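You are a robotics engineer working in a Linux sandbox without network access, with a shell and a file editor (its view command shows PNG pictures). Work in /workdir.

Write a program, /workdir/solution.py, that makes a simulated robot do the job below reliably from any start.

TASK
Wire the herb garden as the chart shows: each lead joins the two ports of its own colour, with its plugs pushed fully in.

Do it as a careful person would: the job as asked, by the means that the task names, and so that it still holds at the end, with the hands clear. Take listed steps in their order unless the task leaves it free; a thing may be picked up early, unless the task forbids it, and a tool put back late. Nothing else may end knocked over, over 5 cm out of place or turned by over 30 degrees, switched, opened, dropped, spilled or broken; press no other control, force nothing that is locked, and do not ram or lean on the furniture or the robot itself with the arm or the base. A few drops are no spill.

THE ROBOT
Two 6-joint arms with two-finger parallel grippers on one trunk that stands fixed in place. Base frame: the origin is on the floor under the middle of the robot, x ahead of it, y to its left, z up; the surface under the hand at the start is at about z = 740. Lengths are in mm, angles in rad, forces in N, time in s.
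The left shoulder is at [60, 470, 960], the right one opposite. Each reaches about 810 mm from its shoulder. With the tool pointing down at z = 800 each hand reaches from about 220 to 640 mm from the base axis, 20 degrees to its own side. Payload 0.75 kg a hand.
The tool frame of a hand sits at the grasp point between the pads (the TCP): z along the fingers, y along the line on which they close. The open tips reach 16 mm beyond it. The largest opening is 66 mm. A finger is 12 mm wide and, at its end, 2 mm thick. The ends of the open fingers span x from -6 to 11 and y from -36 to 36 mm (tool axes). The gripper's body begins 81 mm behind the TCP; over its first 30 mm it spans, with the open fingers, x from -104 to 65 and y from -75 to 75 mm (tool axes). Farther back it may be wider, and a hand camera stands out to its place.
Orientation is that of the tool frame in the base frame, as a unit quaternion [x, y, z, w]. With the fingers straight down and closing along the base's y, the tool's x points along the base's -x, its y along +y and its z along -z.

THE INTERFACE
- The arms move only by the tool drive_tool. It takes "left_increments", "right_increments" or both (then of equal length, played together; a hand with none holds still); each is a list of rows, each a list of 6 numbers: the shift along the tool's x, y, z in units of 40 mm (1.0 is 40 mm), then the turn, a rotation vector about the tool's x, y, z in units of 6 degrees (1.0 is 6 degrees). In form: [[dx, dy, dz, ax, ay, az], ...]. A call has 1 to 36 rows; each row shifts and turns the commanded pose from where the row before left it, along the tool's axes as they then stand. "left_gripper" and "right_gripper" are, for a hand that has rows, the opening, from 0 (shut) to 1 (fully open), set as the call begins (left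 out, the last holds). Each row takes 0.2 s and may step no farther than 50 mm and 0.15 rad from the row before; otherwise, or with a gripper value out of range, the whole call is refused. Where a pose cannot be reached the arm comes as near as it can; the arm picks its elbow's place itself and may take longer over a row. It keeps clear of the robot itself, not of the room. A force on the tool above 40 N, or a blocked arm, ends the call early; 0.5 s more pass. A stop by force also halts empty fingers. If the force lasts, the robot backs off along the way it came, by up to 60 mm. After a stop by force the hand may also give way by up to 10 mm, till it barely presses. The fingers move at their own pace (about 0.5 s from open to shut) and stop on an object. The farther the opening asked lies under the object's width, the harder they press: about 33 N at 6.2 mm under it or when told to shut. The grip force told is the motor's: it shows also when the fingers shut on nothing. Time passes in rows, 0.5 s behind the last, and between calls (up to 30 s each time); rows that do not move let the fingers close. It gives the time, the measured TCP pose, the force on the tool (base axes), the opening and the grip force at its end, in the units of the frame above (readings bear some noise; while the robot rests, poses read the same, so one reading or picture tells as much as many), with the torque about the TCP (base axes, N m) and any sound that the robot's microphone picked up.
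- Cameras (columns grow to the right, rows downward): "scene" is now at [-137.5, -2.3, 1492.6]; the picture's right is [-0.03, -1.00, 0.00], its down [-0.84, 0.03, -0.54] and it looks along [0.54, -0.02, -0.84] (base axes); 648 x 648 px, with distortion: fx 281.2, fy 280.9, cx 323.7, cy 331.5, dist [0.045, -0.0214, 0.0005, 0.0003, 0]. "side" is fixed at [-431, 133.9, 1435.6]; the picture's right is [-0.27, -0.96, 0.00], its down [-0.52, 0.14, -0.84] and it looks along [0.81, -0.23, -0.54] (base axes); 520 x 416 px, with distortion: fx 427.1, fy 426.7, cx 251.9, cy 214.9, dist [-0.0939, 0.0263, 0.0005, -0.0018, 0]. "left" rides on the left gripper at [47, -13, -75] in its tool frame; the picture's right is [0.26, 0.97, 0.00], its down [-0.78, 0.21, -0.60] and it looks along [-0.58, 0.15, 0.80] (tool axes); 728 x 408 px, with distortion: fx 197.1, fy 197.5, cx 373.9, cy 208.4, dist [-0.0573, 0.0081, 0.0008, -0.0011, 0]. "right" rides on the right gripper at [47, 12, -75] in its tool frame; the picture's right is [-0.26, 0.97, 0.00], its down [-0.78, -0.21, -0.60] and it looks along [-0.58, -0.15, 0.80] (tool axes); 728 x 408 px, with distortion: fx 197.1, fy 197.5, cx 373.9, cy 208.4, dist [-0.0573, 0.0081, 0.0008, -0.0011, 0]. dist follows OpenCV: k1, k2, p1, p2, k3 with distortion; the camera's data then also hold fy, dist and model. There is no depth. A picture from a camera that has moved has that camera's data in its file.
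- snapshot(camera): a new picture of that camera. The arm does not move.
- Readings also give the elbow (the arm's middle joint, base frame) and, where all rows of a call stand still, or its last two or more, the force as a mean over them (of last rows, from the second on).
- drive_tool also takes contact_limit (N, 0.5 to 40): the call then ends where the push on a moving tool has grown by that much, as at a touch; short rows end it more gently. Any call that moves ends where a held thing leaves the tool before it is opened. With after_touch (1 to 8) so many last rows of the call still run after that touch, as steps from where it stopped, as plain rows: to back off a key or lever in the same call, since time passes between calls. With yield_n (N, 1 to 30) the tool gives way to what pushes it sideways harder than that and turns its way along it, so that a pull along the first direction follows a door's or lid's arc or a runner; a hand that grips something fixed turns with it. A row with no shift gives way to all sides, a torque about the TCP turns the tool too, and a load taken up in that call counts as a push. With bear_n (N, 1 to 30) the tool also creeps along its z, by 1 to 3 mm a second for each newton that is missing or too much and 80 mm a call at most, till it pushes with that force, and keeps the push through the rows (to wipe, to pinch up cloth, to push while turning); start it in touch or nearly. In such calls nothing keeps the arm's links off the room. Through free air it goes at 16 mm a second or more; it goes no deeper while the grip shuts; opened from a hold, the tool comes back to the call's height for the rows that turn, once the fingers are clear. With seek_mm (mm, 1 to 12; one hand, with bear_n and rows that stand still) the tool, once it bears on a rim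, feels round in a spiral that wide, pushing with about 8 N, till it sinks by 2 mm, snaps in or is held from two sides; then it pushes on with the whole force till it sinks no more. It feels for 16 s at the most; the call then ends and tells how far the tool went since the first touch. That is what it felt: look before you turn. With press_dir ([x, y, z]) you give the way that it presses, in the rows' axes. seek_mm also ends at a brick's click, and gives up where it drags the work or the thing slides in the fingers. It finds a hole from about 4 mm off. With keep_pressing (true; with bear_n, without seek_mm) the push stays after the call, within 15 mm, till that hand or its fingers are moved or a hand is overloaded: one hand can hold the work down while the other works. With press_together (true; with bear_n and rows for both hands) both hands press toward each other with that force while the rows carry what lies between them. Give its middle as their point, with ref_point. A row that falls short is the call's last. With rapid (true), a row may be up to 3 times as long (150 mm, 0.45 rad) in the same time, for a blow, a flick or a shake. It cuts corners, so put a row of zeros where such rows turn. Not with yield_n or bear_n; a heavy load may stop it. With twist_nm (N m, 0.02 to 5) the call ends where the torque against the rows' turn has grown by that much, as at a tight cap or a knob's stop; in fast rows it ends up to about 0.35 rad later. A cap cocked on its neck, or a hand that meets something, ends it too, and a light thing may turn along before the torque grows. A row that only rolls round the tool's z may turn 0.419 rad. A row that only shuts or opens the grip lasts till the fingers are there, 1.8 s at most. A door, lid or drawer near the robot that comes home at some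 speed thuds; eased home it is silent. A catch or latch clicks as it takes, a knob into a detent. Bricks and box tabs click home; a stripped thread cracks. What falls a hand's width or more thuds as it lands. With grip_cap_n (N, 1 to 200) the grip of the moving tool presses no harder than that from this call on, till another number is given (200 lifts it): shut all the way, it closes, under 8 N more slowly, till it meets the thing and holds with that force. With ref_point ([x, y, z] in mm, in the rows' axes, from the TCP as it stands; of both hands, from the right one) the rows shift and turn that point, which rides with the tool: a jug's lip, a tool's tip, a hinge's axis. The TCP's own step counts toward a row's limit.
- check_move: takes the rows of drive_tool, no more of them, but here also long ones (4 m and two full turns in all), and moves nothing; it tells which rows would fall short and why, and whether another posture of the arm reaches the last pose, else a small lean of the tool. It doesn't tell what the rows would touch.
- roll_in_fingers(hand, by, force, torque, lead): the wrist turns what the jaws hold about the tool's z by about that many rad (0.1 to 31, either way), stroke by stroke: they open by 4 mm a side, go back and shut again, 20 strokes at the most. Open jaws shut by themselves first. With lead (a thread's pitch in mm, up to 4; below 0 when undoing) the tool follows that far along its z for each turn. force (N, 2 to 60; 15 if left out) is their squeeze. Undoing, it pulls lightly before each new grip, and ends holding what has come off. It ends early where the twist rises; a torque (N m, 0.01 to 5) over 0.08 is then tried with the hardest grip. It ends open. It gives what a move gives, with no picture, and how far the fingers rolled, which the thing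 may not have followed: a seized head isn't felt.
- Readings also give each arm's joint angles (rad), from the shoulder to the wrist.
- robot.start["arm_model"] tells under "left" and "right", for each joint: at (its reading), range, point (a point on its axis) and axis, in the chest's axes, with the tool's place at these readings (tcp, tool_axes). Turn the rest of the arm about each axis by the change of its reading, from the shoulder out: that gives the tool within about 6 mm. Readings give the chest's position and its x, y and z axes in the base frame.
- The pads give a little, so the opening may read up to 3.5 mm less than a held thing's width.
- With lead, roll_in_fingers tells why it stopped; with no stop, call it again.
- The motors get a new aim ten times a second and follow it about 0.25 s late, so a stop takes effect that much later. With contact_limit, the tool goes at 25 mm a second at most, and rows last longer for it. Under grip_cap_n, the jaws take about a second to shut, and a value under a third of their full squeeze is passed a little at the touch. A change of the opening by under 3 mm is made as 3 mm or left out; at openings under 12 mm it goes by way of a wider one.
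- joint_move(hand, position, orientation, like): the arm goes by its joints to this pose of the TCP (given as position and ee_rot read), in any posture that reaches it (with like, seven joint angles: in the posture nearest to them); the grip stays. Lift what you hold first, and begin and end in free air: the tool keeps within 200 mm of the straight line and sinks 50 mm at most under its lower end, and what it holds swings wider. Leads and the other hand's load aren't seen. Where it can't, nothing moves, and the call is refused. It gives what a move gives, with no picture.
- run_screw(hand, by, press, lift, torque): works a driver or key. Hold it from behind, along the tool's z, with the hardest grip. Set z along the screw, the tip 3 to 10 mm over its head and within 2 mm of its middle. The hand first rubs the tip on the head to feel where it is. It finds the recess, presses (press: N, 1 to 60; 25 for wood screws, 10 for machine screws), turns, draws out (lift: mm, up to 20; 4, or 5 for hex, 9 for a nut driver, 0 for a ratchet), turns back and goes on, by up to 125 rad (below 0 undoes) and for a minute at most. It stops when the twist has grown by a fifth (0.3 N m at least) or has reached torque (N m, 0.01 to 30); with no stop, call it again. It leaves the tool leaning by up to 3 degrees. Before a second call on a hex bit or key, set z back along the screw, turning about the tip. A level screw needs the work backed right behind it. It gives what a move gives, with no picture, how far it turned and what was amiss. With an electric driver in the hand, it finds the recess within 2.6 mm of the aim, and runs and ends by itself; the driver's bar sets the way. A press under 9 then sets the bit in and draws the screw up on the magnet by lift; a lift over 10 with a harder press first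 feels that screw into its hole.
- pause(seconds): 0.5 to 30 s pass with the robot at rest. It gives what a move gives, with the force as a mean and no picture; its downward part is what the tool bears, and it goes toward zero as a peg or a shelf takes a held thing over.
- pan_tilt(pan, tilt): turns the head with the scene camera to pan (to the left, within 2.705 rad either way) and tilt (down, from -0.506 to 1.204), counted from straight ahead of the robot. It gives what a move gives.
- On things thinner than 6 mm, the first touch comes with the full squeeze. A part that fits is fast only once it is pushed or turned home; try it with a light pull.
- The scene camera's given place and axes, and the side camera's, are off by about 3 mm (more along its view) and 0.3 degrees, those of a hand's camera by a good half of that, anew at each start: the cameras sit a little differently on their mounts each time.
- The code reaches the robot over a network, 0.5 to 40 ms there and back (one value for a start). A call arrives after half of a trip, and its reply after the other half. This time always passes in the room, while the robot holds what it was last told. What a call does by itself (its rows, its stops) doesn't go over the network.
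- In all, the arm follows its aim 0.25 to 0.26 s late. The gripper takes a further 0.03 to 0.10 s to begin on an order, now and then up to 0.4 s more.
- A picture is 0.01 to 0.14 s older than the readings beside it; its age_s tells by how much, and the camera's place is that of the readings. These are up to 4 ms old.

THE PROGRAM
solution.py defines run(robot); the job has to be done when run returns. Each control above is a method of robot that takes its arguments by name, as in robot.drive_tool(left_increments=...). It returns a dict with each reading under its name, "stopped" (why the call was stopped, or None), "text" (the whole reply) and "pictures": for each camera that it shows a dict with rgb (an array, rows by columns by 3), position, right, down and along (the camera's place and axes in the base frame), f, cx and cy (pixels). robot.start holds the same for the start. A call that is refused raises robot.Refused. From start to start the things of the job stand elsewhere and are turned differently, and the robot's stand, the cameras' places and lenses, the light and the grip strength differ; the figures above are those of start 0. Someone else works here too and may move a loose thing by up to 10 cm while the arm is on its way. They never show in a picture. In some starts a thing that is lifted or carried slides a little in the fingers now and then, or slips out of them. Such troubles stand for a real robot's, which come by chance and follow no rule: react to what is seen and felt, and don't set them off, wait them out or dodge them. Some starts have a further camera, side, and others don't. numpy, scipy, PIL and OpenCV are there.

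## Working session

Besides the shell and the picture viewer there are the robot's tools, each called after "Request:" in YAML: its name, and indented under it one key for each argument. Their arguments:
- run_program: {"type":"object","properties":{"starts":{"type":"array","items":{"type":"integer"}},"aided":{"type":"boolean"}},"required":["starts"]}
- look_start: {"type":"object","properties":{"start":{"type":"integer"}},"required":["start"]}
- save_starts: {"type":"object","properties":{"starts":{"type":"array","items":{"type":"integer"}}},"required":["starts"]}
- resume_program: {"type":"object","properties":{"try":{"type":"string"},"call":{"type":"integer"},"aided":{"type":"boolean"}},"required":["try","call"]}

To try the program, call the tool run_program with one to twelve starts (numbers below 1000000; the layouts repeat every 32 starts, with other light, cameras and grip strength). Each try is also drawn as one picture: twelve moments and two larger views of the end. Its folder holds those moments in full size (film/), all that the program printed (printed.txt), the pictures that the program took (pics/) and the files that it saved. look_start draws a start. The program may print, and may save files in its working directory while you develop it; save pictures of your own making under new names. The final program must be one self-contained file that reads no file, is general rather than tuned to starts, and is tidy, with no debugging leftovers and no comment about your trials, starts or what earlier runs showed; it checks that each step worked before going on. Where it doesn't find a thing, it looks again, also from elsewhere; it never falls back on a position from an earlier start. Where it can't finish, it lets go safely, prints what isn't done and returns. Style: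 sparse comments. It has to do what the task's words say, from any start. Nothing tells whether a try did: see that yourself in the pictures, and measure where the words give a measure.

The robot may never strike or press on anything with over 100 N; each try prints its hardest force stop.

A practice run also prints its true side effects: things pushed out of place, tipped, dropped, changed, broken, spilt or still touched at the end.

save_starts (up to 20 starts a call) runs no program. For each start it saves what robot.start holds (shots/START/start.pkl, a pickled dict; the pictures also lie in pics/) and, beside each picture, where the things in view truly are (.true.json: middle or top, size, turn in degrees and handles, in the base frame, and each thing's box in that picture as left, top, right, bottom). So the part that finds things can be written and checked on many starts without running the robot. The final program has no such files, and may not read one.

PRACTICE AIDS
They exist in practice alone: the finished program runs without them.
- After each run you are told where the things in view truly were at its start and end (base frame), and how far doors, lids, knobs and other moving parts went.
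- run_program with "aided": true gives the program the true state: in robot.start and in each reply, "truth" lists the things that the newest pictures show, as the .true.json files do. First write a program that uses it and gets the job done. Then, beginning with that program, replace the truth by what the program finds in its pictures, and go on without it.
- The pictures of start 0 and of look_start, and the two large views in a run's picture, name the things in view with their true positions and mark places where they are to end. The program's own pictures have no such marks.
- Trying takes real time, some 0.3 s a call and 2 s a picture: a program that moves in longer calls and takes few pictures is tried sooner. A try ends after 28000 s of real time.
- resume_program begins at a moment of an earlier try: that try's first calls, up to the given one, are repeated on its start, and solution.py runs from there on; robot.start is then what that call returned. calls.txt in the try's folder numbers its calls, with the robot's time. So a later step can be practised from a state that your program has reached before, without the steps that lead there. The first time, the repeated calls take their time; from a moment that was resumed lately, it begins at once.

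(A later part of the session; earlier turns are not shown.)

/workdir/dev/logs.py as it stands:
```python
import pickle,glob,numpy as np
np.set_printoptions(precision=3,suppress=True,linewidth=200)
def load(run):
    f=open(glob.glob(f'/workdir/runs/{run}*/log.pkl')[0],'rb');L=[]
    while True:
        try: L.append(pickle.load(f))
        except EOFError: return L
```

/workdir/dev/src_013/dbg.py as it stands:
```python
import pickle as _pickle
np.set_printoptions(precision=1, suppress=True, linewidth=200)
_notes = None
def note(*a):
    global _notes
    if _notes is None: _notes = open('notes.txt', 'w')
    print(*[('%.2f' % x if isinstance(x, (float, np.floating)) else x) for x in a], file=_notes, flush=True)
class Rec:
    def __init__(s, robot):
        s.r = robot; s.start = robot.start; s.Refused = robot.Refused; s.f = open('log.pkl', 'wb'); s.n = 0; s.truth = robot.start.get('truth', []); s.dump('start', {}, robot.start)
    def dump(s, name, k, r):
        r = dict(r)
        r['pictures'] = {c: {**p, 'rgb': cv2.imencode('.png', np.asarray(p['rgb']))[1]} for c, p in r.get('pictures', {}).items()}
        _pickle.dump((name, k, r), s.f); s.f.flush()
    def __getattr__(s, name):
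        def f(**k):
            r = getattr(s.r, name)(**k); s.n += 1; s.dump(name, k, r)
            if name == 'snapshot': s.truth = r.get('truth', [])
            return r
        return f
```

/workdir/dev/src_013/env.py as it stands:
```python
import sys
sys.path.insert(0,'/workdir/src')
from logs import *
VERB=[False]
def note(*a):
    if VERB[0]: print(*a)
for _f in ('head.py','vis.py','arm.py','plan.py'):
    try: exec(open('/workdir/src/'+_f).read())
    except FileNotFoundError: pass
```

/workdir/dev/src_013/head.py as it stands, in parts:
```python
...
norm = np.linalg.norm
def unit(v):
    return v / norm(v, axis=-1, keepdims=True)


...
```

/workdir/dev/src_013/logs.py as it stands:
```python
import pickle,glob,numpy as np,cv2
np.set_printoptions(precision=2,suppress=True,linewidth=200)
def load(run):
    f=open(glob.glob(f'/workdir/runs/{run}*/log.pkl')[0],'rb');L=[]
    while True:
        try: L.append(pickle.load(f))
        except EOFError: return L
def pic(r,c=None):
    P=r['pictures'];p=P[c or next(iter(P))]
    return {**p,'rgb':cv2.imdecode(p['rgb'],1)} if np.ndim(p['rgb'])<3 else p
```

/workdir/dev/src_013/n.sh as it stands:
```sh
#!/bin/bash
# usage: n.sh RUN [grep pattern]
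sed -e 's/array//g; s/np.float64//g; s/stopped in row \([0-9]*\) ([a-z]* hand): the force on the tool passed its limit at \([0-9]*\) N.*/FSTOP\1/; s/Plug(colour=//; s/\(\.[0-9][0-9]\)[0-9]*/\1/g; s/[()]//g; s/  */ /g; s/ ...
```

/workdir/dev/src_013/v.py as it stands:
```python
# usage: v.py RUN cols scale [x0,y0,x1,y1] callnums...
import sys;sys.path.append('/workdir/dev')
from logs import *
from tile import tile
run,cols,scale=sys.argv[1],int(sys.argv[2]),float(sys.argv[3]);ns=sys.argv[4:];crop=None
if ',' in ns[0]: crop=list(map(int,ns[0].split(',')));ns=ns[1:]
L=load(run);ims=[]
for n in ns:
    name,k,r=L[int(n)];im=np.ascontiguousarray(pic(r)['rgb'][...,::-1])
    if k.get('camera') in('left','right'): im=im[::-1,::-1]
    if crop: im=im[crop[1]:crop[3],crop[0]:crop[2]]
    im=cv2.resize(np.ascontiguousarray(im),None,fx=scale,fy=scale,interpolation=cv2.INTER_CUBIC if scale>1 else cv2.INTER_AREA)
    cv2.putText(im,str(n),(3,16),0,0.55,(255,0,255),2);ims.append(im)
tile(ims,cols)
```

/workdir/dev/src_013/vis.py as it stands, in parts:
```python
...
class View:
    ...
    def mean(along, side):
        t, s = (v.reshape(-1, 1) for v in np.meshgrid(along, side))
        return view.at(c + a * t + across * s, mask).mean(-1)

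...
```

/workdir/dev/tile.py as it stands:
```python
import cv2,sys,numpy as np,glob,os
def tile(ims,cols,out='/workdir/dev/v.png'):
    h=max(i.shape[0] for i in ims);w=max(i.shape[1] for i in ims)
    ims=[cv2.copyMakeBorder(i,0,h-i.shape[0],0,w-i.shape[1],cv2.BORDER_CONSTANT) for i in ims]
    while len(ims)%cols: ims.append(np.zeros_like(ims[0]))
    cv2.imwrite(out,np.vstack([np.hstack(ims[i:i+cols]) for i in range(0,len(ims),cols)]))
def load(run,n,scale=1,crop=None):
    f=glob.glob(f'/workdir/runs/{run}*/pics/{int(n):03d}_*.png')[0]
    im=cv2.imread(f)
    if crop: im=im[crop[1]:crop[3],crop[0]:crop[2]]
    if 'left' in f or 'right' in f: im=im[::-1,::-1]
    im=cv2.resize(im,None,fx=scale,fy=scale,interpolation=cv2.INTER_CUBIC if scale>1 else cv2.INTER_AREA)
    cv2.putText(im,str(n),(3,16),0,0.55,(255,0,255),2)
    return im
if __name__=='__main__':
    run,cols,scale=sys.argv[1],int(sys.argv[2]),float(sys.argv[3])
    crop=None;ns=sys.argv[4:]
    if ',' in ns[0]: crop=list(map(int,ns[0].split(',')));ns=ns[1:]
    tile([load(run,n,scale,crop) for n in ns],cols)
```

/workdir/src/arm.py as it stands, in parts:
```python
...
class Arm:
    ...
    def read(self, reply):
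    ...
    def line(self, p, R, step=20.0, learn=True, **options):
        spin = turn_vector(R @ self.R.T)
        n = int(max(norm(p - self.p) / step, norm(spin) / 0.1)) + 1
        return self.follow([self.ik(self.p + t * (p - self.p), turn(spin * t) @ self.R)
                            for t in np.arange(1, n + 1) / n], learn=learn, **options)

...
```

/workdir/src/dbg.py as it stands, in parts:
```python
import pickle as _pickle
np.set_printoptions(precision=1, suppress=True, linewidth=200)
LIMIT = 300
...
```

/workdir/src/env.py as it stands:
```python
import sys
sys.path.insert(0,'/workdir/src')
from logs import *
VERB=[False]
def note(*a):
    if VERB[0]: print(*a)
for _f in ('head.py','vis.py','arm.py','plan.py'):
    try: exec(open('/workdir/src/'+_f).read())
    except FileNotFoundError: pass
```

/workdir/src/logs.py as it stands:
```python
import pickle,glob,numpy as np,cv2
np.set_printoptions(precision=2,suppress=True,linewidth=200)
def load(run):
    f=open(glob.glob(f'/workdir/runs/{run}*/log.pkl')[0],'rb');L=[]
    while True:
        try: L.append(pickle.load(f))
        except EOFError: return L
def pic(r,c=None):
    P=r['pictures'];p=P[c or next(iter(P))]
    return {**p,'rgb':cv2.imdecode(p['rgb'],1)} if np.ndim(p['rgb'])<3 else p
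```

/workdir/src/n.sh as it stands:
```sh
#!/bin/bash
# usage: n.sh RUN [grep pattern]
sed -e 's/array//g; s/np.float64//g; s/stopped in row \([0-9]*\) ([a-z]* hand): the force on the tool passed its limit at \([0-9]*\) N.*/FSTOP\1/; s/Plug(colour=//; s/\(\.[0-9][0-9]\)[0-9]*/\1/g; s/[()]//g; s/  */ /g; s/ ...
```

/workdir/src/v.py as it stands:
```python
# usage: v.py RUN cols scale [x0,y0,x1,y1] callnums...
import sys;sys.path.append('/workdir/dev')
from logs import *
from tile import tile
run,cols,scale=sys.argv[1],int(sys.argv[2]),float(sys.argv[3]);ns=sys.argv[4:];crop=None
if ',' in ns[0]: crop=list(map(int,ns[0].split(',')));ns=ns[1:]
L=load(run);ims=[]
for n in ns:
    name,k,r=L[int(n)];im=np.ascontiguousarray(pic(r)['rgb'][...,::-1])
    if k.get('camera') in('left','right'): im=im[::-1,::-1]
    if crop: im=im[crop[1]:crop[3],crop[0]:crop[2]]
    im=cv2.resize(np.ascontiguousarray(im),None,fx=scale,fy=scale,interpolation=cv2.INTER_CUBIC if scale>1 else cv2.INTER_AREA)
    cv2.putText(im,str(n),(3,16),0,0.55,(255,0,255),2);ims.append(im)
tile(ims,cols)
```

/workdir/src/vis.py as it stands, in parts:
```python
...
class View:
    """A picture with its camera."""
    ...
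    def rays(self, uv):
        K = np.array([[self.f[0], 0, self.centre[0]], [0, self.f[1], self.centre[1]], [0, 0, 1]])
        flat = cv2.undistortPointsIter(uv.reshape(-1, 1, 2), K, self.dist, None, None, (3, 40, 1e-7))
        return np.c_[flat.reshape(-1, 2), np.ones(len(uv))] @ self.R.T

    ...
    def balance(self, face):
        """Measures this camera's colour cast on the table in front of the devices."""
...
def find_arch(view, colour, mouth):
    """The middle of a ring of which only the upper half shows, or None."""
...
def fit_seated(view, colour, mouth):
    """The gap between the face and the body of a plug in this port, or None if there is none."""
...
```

```bash
cd /workdir/src && W=150 ./n.sh 015_start1 'PLUG|MOVE|FAIL|RESULT|mouth|aim|push|relax|again|CUT|REFUSED|held \[|held N|laid|touch' | head -150
```

```text
PLUG 'red', centre=[512.5, -223.5, 747. ], yaw=4.81 right [37. 15. 24.] [558. -6. 782.] 7.14 t 8.30
 mouth [555.8 -13. 776.6] [-2.2 -7. -5.4]
 touch [-1.1 0.6 -2.4] [13.7 11.4 -5.6]
 touch [0.2 0.3 -1.5] [5.8 5.4 -1.6]
 held [2.5, -2.2, 21.5], 41.3 12.60 [442, -233, 817, 10, 90]
 aim -26 [0.4 0.1 -1.2] [0. 0. 0.] [-8.6 -10.3 6.1] [494, -8, 783, 78, 93]
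 aim -12 [0.2 0.1 -0.7] [0. -0. 0.7] [-9.3 -10.9 5.6] [508, -8, 781, 78, 93]
 held [2.3, -1.8, 23.1], 40.6 12.60 [508, -8, 781, 78, 93]
 aim -3 [0.5 0.8 0.2] [0. -0.1 1.2] [-5.6 -6.6 4.4] [515, -10, 782, 81, 93]
 aim 8 [-1.7 1.4 -0.8] [0. -0.6 1. ] [-10.3 -9.2 5.3] [524, -9, 781, 82, 93]
 push F 3.00 d 12.43 g 6.16 [-12.2 -11.9 6.9] 18.39 False 0 [530, -9, 781, 84, 92]
 push F -10.19 d 8.56 g -3.87 [-6.8 -13. 6.8] 16.17 False 0 [526, -7, 778, 60, 98]
 push F -7.19 d 9.03 g 0.47 [-8.1 -13.4 7.8] 17.49 False 0 [526, -6, 775, 50, 102]
 push F -4.19 d 10.10 g 1.07 [-11.7 -14.2 8.4] 20.23 False 0 [527, -5, 773, 43, 107]
 push F -4.19 d 10.97 g 0.86 [-19.6 -23.4 14.9] 33.97 False 0 [527, -5, 772, 40, 109]
 push F -6.47 d 11.06 g 0.09 [-20.6 -25.6 16.8] 36.90 False 0 [527, -5, 772, 39, 109]
 push F -7.83 d 5.32 g -5.74 [-8.9 -10.3 7.1] 15.35 False 1 [522, 3, 767, 36, 112]
 push F -4.83 d 3.64 g -1.69 [-8.9 -11.1 7.1] 15.90 False 0 [520, 9, 763, 36, 112]
 push F -1.83 d 6.61 g 2.98 [-9.4 -12.5 6.6] 16.98 False 0 [523, 10, 760, 35, 112]
 push F -1.83 d 6.99 g 0.38 [-11.8 -13.9 7.8] 19.83 False 0 [523, 14, 757, 35, 112]
 push F 1.17 d 7.93 g 0.93 [-18. -18.6 13.1] 29.01 False 0 [524, 16, 756, 33, 113]
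 push F 3.49 d 8.20 g 0.27 [-20.9 -17.2 13.3] 30.16 False 0 [524, 19, 756, 33, 114]
 push F 6.49 d 8.66 g 0.47 [-26.7 -23.5 14.4] 38.37 False 0 [524, 20, 756, 30, 114]
 push F 1.77 d 9.23 g 0.57 [-14.6 -11.8 10.5] 21.51 False 1 [525, 25, 758, 28, 117]
 push F 4.77 d 9.99 g 0.76 [-21.5 -19.5 13.6] 32.05 False 0 [525, 27, 758, 27, 117]
 push F 4.94 d 10.36 g 0.37 [-23.4 -20.9 14.3] 34.48 False 0 [525, 29, 758, 25, 118]
 push F 4.58 d 12.26 g 1.90 [-14.6 -14.1 7.7] 21.71 False 1 [526, 33, 761, 22, 122]
 push F 4.58 d 12.86 g 0.60 [-20.7 -19.6 10. ] 30.21 False 0 [527, 33, 761, 20, 123]
 push F 7.36 d 13.59 g 0.73 [-22. -18.6 12.5] 31.40 False 0 [527, 35, 761, 19, 124]
 push F 8.32 d 14.86 g 1.27 [-21.9 -17.6 12.1] 30.59 False 0 [528, 36, 762, 18, 126]
 push F 7.38 d 17.44 g 2.58 [-15.8 -13.2 7.1] 21.78 False 0 [530, 39, 764, 17, 128]
 push F 7.38 d 19.22 g 1.78 [-22.5 -21. 9.2] 32.12 False 0 [532, 40, 763, 17, 128]
 push F 2.37 d 19.76 g 0.54 [-20.8 -22.8 12.6] 33.34 False 0 [532, 41, 763, 16, 128]
 push F 2.32 d 20.04 g 0.28 [-5.2 -1.6 -6. ] 8.10 False 1 [532, 41, 763, 15, 128]
 push F 5.32 d 20.50 g 0.46 [-20. -20.2 11.5] 30.66 False 0 [532, 41, 763, 15, 128]
 CUT right FSTOP1
 relaxed [-0.7 0.6 -0.2] [532, 42, 763, 14, 128]
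 RESULT red None False [521, 42, 749, 95, 95] t 89.70
PLUG 'red', centre=[521. , 42.5, 747. ], yaw=0.18 left [37. 0. -24.] [558. -6. 782.] 4.23 t 98.20
 mouth [549.5 -26. 787.3] [-8.5 -20. 5.3]
 touch [2.8 -1.2 3. ] [-4.5 6.9 -3.4]
 held [1.3, 0.4, 12.5], 29.7 12.60 [452, 40, 815, 95, 95]
 aim -26 [-0.9 1.2 -1.3] [0. 0. 0.] [-10.9 13.9 4.1] [495, -13, 785, 102, 87]
 aim -12 [-0.9 -1. -0.5] [0. -0.7 0.8] [-11.2 16.3 2.7] [509, -15, 784, 102, 87]
 held [0.8, 0.6, 13.2], 29.3 12.60 [509, -15, 784, 102, 87]
 aim -3 [-1.9 0.5 -0.8] [0. -0.1 1.1] [-13.9 16.4 3.2] [520, -11, 783, 103, 87]
 aim 8 [-8.9 -1.9 -4.8] [0. -0.4 1.6] [-22.8 22.4 5.1] [523, -13, 781, 95, 91]
 aim -26 [-1.4 0.8 0.2] [0. -0.4 1.6] [-12.1 14.9 3.6] [497, -9, 787, 87, 93]
 aim -12 [-0.6 -0.1 0.5] [0. -0.9 1.4] [-13.3 16.7 2.9] [512, -11, 786, 87, 93]
 held [0.5, 0.5, 13.7], 20.5 12.60 [512, -11, 786, 87, 93]
 aim -3 [-1.8 -0.4 -0.6] [0. -0.9 1.1] [-16.3 17.8 2.8] [517, -14, 785, 108, 85]
 aim 8 [-8.4 -3.1 -3.4] [0. -0.6 1.5] [-24.1 21.4 5. ] [521, -17, 783, 111, 84]
 aim -26 [-0.8 0.3 -0.1] [0. -0.6 1.5] [-15.7 14.8 2.6] [495, -13, 788, 108, 85]
 aim -12 [-1.4 -0.2 0.2] [0. -0.8 1.5] [-15.3 16.2 3. ] [509, -14, 786, 108, 85]
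 held [0.9, 0.3, 12.9], 21.5 12.60 [509, -14, 786, 108, 85]
 aim -3 [-0.9 0.4 0.1] [0. -0.7 1.4] [-9.1 8.3 4. ] [522, -10, 786, 105, 86]
 aim 8 [-4.4 0.8 -2.9] [0. -0.9 1.4] [-12.8 11.3 5.3] [529, -10, 784, 107, 86]
 push F 3.00 d 4.76 g 1.18 [-15.5 12.9 3.3] 20.43 False 0 [530, -10, 783, 100, 88]
 push F 3.00 d 4.93 g 0.17 [-23.6 21.4 5.5] 32.33 False 0 [530, -10, 783, 100, 88]
 push F 5.81 d 5.10 g 0.18 [-25.2 20.4 5.2] 32.84 False 0 [530, -10, 783, 100, 88]
 push F 8.09 d 5.25 g 0.14 [-28.3 21.6 6.1] 36.12 False 0 [530, -10, 783, 99, 88]
 push F 7.26 d 9.23 g 3.98 [-24.5 19.3 4.2] 31.47 False 1 [533, -9, 783, 97, 89]
 push F -8.13 d 9.20 g -0.03 [-14.7 22.5 6.4] 27.63 False 0 [533, -9, 783, 97, 89]
 push F -5.13 d 9.40 g 0.20 [-12.2 15.9 5.8] 20.86 False 0 [533, -9, 783, 97, 89]
 push F -2.13 d 9.37 g -0.02 [-21.3 22.9 6.6] 31.96 False 0 [533, -9, 782, 96, 89]
 push F 0.87 d 9.52 g 0.14 [-19.9 19.5 8.1] 29.01 False 0 [533, -9, 782, 93, 90]
 push F 3.87 d 9.52 g 0.00 [-13.9 10.5 7.6] 19.01 False 0 [533, -9, 782, 93, 90]
 push F 6.87 d 9.47 g -0.05 [-29.7 23.9 6.7] 38.71 False 0 [533, -9, 782, 93, 90]
 push F 4.16 d 10.05 g 0.58 [-26. 21.6 6.8] 34.48 False 1 [533, -9, 782, 93, 90]
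 push F 2.78 d 10.18 g 0.13 [-27.6 24.4 7.1] 37.52 False 2 [533, -9, 782, 93, 90]
 push F 0.59 d 10.37 g 0.19 [-25.8 23.3 7.2] 35.50 False 3 [533, -9, 782, 93, 90]
 push F 0.13 d 10.53 g 0.15 [-11.1 10.7 10. ] 18.38 False 4 [533, -9, 782, 94, 90]
 push F 3.13 d 10.53 g 0.01 [-28. 26. 8.] 39.04 False 0 [533, -9, 782, 91, 90]
 push F 0.05 d 10.87 g 0.34 [-26.3 26.4 8.8] 38.29 False 1 [533, -9, 782, 93, 90]
 push F -3.95 d 10.96 g 0.08 [-23.1 24.9 7.9] 34.87 False 2 [533, -9, 782, 91, 90]
 push F -3.23 d 10.82 g -0.13 [-23.1 24.6 8.1] 34.70 False 3 [533, -9, 782, 93, 90]
 push F -1.93 d 10.96 g 0.13 [-24.7 26.7 8.5] 37.35 False 4 [533, -9, 782, 93, 90]
 push F -3.96 d 10.39 g -0.56 [-20.9 24.3 7.2] 32.85 False 5 [533, -9, 782, 92, 90]
 push F -0.96 d 10.65 g 0.26 [-24.8 26.7 8.8] 37.49 False 0 [533, -9, 782, 92, 90]
 push F -3.75 d 10.23 g -0.42 [-21.6 23.8 8.8] 33.32 False 1 [533, -9, 782, 92, 90]
 push F -1.08 d 10.38 g 0.15 [-26. 25.3 8. ] 37.15 False 0 [533, -9, 782, 93, 90]
 push F -2.97 d 10.36 g -0.02 [-22. 23.4 8.3] 33.17 False 1 [533, -9, 782, 92, 90]
 push F -0.14 d 10.49 g 0.13 [-27.3 26.5 8.9] 39.07 False 0 [533, -9, 782, 92, 90]
 push F -3.84 d 10.20 g -0.29 [-21.4 24.2 8.2] 33.33 False 1 [532, -9, 782, 92, 91]
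 push F -1.17 d 10.26 g 0.06 [-24.5 26.3 8.1] 36.84 False 0 [532, -9, 782, 92, 91]
 push F -2.34 d 10.10 g -0.17 [-22.8 23.2 6.8] 33.23 False 1 [532, -10, 782, 92, 90]
 push F 0.43 d 10.27 g 0.17 [-25.1 24.5 7.8] 35.93 False 0 [532, -10, 782, 92, 90]
 push F -0.35 d 10.42 g 0.15 [-24.7 25.2 7.4] 36.05 False 1 [532, -10, 782, 93, 90]
 push F -1.15 d 10.49 g 0.07 [-22.2 23.5 6.8] 33.04 False 2 [532, -10, 782, 91, 91]
 push F 1.44 d 10.59 g 0.10 [-27.1 26.4 8.2] 38.71 False 0 [532, -10, 782, 91, 91]
 push F -1.75 d 10.59 g 0.00 [-22.8 24.5 7.3] 34.25 False 1 [532, -10, 782, 92, 90]
 push F -0.00 d 10.66 g 0.08 [-21.2 21.1 7.1] 30.74 False 2 [532, -10, 782, 92, 90]
 push F 3.00 d 10.87 g 0.21 [-27.5 25.2 7.2] 37.99 False 0 [532, -10, 782, 91, 91]
 push F -0.02 d 11.22 g 0.35 [-23.6 23.2 7.8] 34.00 False 1 [532, -10, 782, 92, 90]
 CUT left FSTOP2
 relaxed [0.7 -0.6 -1.2] [532, -10, 782, 91, 91]
 RESULT red 19.44 False [532, -8, 781, 88, 91] t 215.60
 again 12.80 [-1.4 -1.9 0.4]
 held [-0.8, 0.7, 15.8], 17.5 12.80 [532, -9, 781, 88, 91]
 push F 3.00 d 16.56 g 5.46 [-10. 8.5 -9.9] 16.44 False 0 [531, -7, 784, 99, 86]
 push F -4.74 d 16.79 g 0.24 [-3.2 6.4 3.9] 8.15 False 0 [531, -7, 784, 99, 86]
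 push F -1.74 d 16.79 g -0.00 [-4.9 5.7 4.2] 8.61 False 0 [530, -8, 783, 97, 87]
 push F 1.26 d 17.25 g 0.46 [-19.2 16.4 4. ] 25.57 False 0 [531, -8, 783, 96, 88]
 push F 4.26 d 18.34 g 1.09 [-23.9 18.1 3.2] 30.15 False 0 [532, -8, 783, 95, 88]
 push F 4.26 d 18.84 g 0.50 [-25.2 18.8 4.1] 31.71 False 0 [532, -9, 783, 95, 89]
 push F 6.05 d 20.88 g 2.04 [-23.6 16.3 2.6] 28.80 False 1 [534, -8, 783, 96, 88]
 push F 3.05 d 21.19 g 0.31 [-17.6 14.2 4.2] 23.00 False 0 [534, -8, 783, 95, 88]
 push F 6.05 d 21.51 g 0.32 [-26. 20.4 3.2] 33.20 False 0 [535, -9, 783, 94, 89]
 push F 7.25 d 24.15 g 2.63 [-23.3 14.7 1.3] 27.58 False 1 [537, -8, 783, 95, 88]
 push F 2.50 d 24.22 g 0.07 [-21.6 18.2 3.6] 28.47 False 0 [537, -8, 783, 95, 88]
 push F 5.50 d 24.91 g 0.69 [-24.9 18.8 3.5] 31.40 False 0 [538, -8, 783, 94, 89]
 push F 6.64 d 25.14 g 0.23 [-24.1 16.5 5.4] 29.70 False 0 [538, -8, 782, 93, 89]
 push F 9.64 d 25.54 g 0.40 [-18.8 9.5 3.9] 21.42 False 0 [539, -8, 782, 93, 89]
 push F 12.64 d 26.54 g 1.00 [-18.7 7. 3.4] 20.25 False 0 [539, -8, 782, 93, 89]
 push F 12.64 d 26.86 g 0.32 [-30.8 17.3 3.2] 35.47 False 0 [540, -8, 782, 92, 89]
 push F 11.55 d 28.36 g 1.50 [-28.9 18.4 2.7] 34.37 False 1 [541, -8, 782, 93, 89]
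 push F 5.70 d 28.30 g -0.05 [-25.3 17.8 2.7] 31.05 False 0 [541, -8, 782, 93, 89]
 push F 8.70 d 28.34 g 0.04 [-28.4 18.5 2.4] 33.98 False 0 [541, -8, 782, 93, 89]
 push F 10.54 d 29.34 g 1.00 [-30.1 19.1 2.3] 35.72 False 1 [541, -8, 782, 92, 89]
 push F 5.80 d 29.53 g 0.18 [-27.8 21.7 3.8] 35.47 False 0 [541, -8, 782, 92, 89]
 push F 5.41 d 29.99 g 0.47 [-24.7 18.4 2.1] 30.87 False 1 [542, -8, 782, 92, 89]
 push F 8.20 d 30.13 g 0.14 [-27.4 19.6 4.6] 34.00 False 0 [542, -8, 782, 92, 89]
 push F 9.51 d 31.02 g 0.89 [-27.9 17.9 2.5] 33.24 False 1 [542, -8, 782, 92, 89]
 push F 7.82 d 31.17 g 0.15 [-26.3 17.3 3.8] 31.71 False 0 [542, -8, 782, 92, 89]
 push F 10.82 d 31.44 g 0.26 [-17.3 6.7 5.9] 19.47 False 0 [542, -8, 782, 91, 90]
 push F 13.82 d 32.26 g 0.83 [-20.2 7.3 5.2] 22.10 False 0 [543, -8, 782, 91, 90]
 CUT left FSTOP1
 relaxed [5.2 -5.2 -1.2] [545, -8, 782, 91, 90]
 RESULT red 5.48 False [545, -8, 782, 91, 90] t 257.20
 again 13.00 [-1.4 -1.5 0.2]
 held [9. , 1.4, 14. ], 40.0 13.00 [545, -8, 782, 91, 90]
 push F 3.00 d 18.26 g -0.43 [-6.1 0.5 9.1] 10.97 False 0 [545, -8, 782, 90, 90]
 push F 6.00 d 18.76 g 0.50 [-19.3 14.8 11.3] 26.82 False 0 [545, -8, 782, 90, 90]
 push F 9.00 d 19.01 g 0.25 [-26.3 20.4 12. ] 35.38 False 0 [545, -8, 782, 90, 90]
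 push F 8.39 d 20.14 g 1.13 [-22.4 19.5 8. ] 30.76 False 1 [546, -8, 782, 92, 90]
 push F 7.97 d 20.58 g 0.44 [-24.1 16.2 11.7] 31.31 False 0 [546, -8, 782, 92, 90]
 CUT left FSTOP1
 relaxed [3.1 -3.4 -1.6] [546, -8, 782, 91, 90]
 RESULT red 4.83 False [546, -8, 782, 91, 90] t 274.50
MOVE 'yellow', centre=[455.5, -317.5, 747. ], yaw=4.79 right [15. 0.] t 283.00
 touch [-0.8 0.3 0.2] [1.2 2. -2.9]
 laid [4. 0.1 -0.7] 12.40
```

View /workdir/runs/015_start1/film.png

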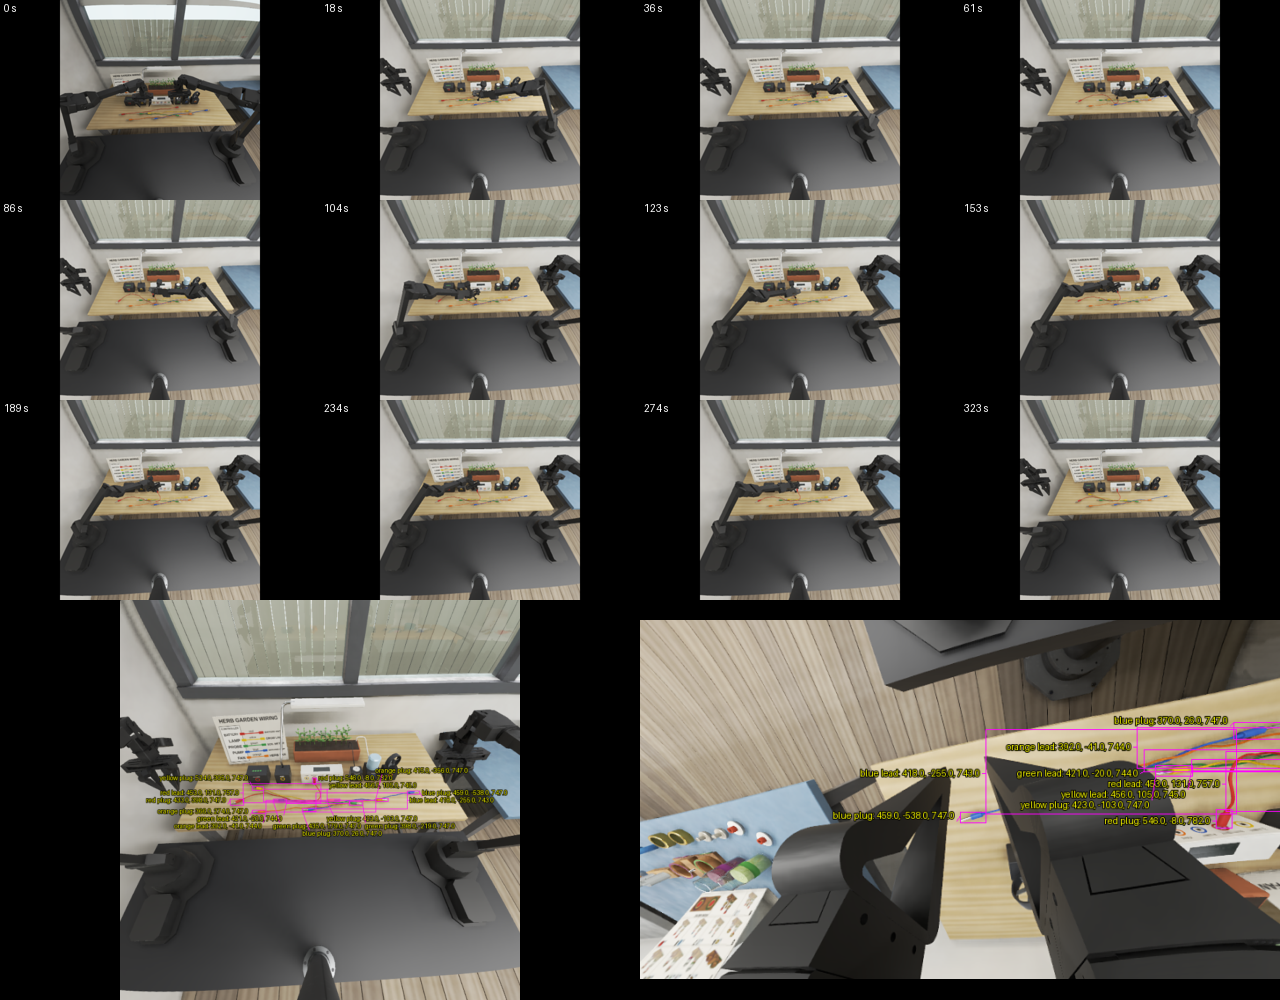

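```bash
cd /workdir/src && sed -i 's/precision=1/precision=2/' dbg.py; cat > a14.py <<'E'
from env import *
import re,sys
for run in sys.argv[1:]:
    L=load(run);T=open(glob.glob(f'/workdir/runs/{run}*/notes.txt')[0]).read().split('\n')
    wood={}
    for i,l in enumerate(T):
        if l.startswith('      pic'): n,cam=int(l.split()[1]),l.split()[2]
        if 'arch' in l: m=np.array([float(x) for x in re.findall(r'-?\d+\.?\d*',l)[1:]])
        if 'RESULT' in l and 'None' not in l:
            c=l.split()[1];v=View(pic(L[n][2]));v.balance(m[0]);m=find_arch(v,c,m)
            o=[]
            def nt(*a):
                if 'seated' in a[0]: o.append(a[-1])
            note=nt;g=fit_seated(v,c,m)
            print(run,n,cam,c,round(g,1),'yaw/pitch',np.degrees(o[0][1][1:]),l[l.index('['):])
E
python3 a14.py 015_start0 015_start1; W=200 ./n.sh 015_start1 'lying|ring|pic|  [a-z]* \[[01]\.' | head -40; cat x1.py | head -30
```

```text
 pic 6 scene
 pic 7 scene
 pic 10 right
 ring [555.4 -13.4 775.3] 72
 pic 12 right
 ring [555.8 -13. 776.6] 72
 pic 16 right
 lying 1.30 [503. -218. 747.] 274.58 [504.7, -225.4, 735.6], [0.1, -1. , -0. ], 0.90
 pic 18 right
 lying 1.28 [505.2 -232.4 735.6] 274.58 [504.9, -228.2, 736.4], [0.1, -1. , -0. ], 0.89
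 pic 20 right
 lying 1.16 [504.9 -235.7 736.4] 274.58 [505.4, -228.4, 737.3], [0.1, -1. , -0. ], 0.85
 pic 35 right
 pic 40 right
 ring [555.3 -14.2 775.8] 33
 pic 74 right
 pic 76 right
 pic 78 right
 pic 83 scene
 pic 86 left
 ring [546. -27.3 786.5] 72
 pic 88 left
 ring [549.5 -26. 787.3] 72
 pic 92 left
 lying 1.30 [520.5 31.5 747. ] 9.17 [513.2, 30.1, 750.3], [1. , 0.1, 0.2], 0.90
 pic 94 left
 lying 1.30 [518.2 29.1 750.3] 4.58 [511.3, 29.7, 751.2], [1. , 0.1, 0.2], 0.90
 pic 96 left
 lying 1.29 [518.8 29.7 751.2] 4.58 [509.4, 28.6, 751.7], [1. , 0.1, 0.1], 0.85
 pic 109 left
 pic 114 left
 ring [553.2 -23. 786.7] 42
 pic 121 left
 ring [552.9 -22.9 786.6] 36
 pic 128 left
 ring [555.8 -19.9 784.6] 44
 pic 174 left
 pic 179 left
 pic 213 left
 pic 218 left
def run(robot):
    robot=Rec(robot);A=Arm(robot,'right');A.send([],still=1)
    p0,R0=A.p-X*6,A.R;mouth=np.array([456.,p0[1],p0[2]-13])
    def truth():
        robot.snapshot(camera='right');return [(t['centre'],t['yaw'],t['tilt']) for t in robot.truth if t['name']=='red plug' and t['centre'][1]<0]
    def back(err):
        for i in range(4):
            A.relax();W=turn(np.radians([0,2*(-1)**i,3*(-1)**(i//2)]));A.send([(mouth+W@(A.p-mouth)-X*12,W@A.R)],still=1) if A.p[0]>p0[0]+10 else None
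        W=turn(np.radians([0,err[1],err[0]]));A.line(mouth+W@(p0-mouth),W@R0,3);A.relax(still=1);note('back',A.p,truth())
    def raw(rows,**k):
        r=robot.drive_tool(right_increments=rows,**k);A.read(r);A.aim=A.p,A.R
        note('  ',A.p,np.degrees(turn_vector(A.R@R0.T)),A.force,r['stopped'],[l[:150] for l in r['text'].split('\n') if not l.startswith(('left','right_','chest','head','time','stops so'))])
    def dither(amp,shift,F):
        c=[A.p.copy(),A.R.copy()];Fs=[];off=np.array([6.,0,0])
        for i in range(20):
            a=i*np.pi/2;u=np.array([0,np.sin(a),np.cos(a)]);W=turn(np.radians(amp)*u)
            ok=A.send([(mouth+W@(c[0]+off-mouth)+shift*np.cross(u,X),W@c[1])]);Fs.append(A.force)
            m=np.mean(Fs[-4:],0) if len(Fs)>3 else np.array([0.,0,0])
            off+=[np.clip((F+m[0])/8,-1,2),m[1]/12,m[2]/12]
            if not ok: c=[A.p.copy(),A.R.copy()];off=np.array([4.,0,0]);Fs=[]
            if i%2: note('  ',i,A.p,np.degrees(turn_vector(A.R@R0.T)),A.force,m,off)
            if A.p[0]>440 and i%2: break
    d=list(A.R.T@X)
    back((0,0));note('yield');raw([[0]*6]*15,bear_n=15,yield_n=2,press_dir=d);raw([[0]*6]*15,bear_n=20,yield_n=2,press_dir=d);note(truth());A.send([],still=1)
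    for amp,shift in((3,0),(0,3)):
        for err in((0,0),(-3,0)):
            back(err);note('dither',amp,shift,err);dither(amp,shift,16);note(truth())
    A.relax(still=1);A.send([],still=3,opening=26);note(truth())Traceback (most recent call last):
  File "/workdir/src/a14.py", line 15, in <module>
    print(run,n,cam,c,round(g,1),'yaw/pitch',np.degrees(o[0][1][1:]),l[l.index('['):])
                                                        ~^^^
IndexError: list index out of range
```

```bash
cd /workdir/src && sed -i 's/^from env import \*/import env\nfrom env import */; s/note=nt;/env.note=nt;/' a14.py && python3 a14.py 015_start0 015_start1; python3 v.py 015_start1 3 2.0 230,100,470,300 88 109 114 128 174 179; ls ../runs/015_start1/pics | head; python3 -c "
from logs import *
L=load('015_start1');print(L[88][2]['truth'][:3]);print(L[88][2].keys())"
```

```text
015_start0 106 left yellow 2.4 yaw/pitch [ 0.74 -3.94] [(451, 65, 782, 91, 90)] t 122.30
015_start0 124 left yellow 0.8 yaw/pitch [ 0.95 -4.  ] [(451, 65, 782, 91, 90)] t 137.70
015_start0 186 right red 0.6 yaw/pitch [-0.47 -0.07] [(451, -108, 782, 84, 90)] t 203.60
015_start0 252 right blue 0.8 yaw/pitch [-0.37 -0.42] [(451, -430, 782, 89, 90)] t 282.50
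015_start1 174 left red 19.7 yaw/pitch [-2.96  4.65] [(532, -8, 781, 88, 91)] t 215.60
015_start1 213 left red 5.5 yaw/pitch [-2.79  2.23] [(545, -8, 782, 91, 90)] t 257.20
015_start1 230 left red 5.1 yaw/pitch [-3.35  3.74] [(546, -8, 782, 91, 90)] t 274.50
000_left.json
000_left.png
000_right.json
000_right.png
000_scene.json
000_scene.png
000_side.json
000_side.png
007_scene.json
007_scene.png
[{'name': 'red lead', 'centre': [463.0, 164.0, 747.0], 'corners': [[453.0, 374.0, 747.0], [391.0, 19.0, 746.0], [490.0, 37.0, 746.0], [507.0, 326.0, 744.0]], 'top_z': 752.0}, {'name': 'red plug', 'centre': [428.0, 394.0, 747.0], 'size': [14.0, 14.0, 68.0], 'yaw': 51.0, 'tilt': 90, 'foot_top_z': [738.0, 756.0]}, {'name': 'red plug', 'centre': [521.0, 42.0, 749.0], 'size': [14.0, 14.0, 68.0], 'yaw': -85.0, 'tilt': 95, 'foot_top_z': [736.0, 762.0]}]
dict_keys(['stopped', 'text', 'taken', 'truth', 'pictures'])
```

View /workdir/dev/v.png

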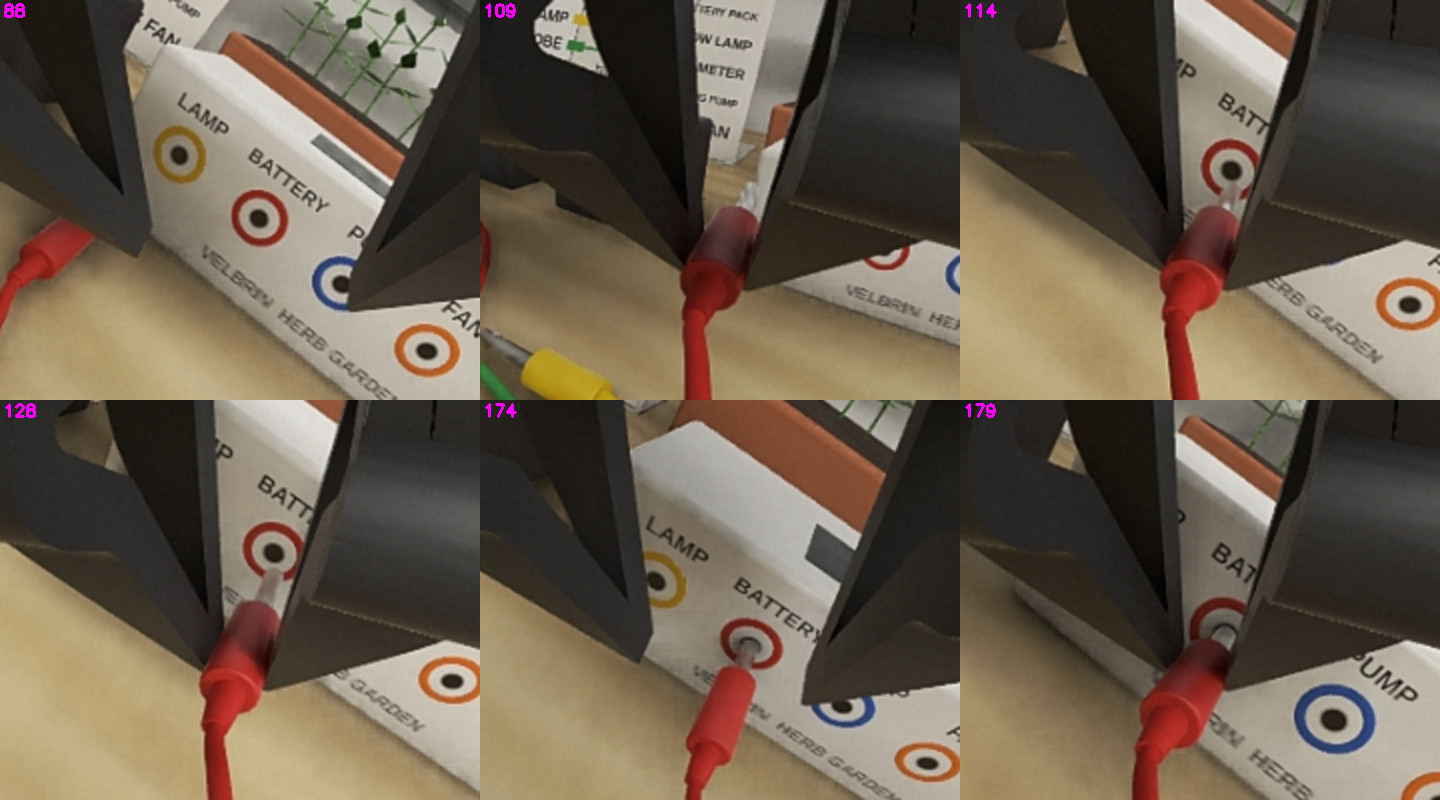

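```bash
cd /workdir/src && cat > t8.py <<'E'
import env
from env import *
import sys,time
sys.path.append('/workdir/dev')
from tile import tile
print(cv2.__version__)
def segs(v):
    g=np.uint8(255*(v.rgb.mean(-1)/255)**0.7)
    S=cv2.createLineSegmentDetector().detect(g)[0].reshape(-1,2,2).astype(float)
    return S[norm(S[:,0]-S[:,1],axis=1)>18]
ims=[]
for run,ns in (('015_start1',(12,88)),('015_start0',(40,134,196)),('013',(12,))):
    L=load(run)
    for n in ns:
        while L[n][0]!='snapshot': n+=1
        v=View(pic(L[n][2]));S=segs(v)
        r=unit(v.rays(S.reshape(-1,2))).reshape(-1,2,3);N=unit(np.cross(r[:,0],r[:,1]))
        im=np.ascontiguousarray(np.uint8(v.rgb)[...,::-1])
        for s,nn in zip(S,N):
            k=abs(nn).argmin();col=[(0,0,255),(0,255,0),(255,0,0)][k] if abs(nn[k])<0.1 else (255,255,255)
            cv2.line(im,tuple(np.int32(s[0])),tuple(np.int32(s[1])),col,1)
        ims.append(im[::-1,::-1].copy());print(run,n,len(S))
tile(ims,2)
E
python3 t8.py
```

```text
4.12.0
015_start1 12 184
015_start1 88 204
015_start0 41 284
015_start0 134 202
015_start0 196 158
013 12 214
```

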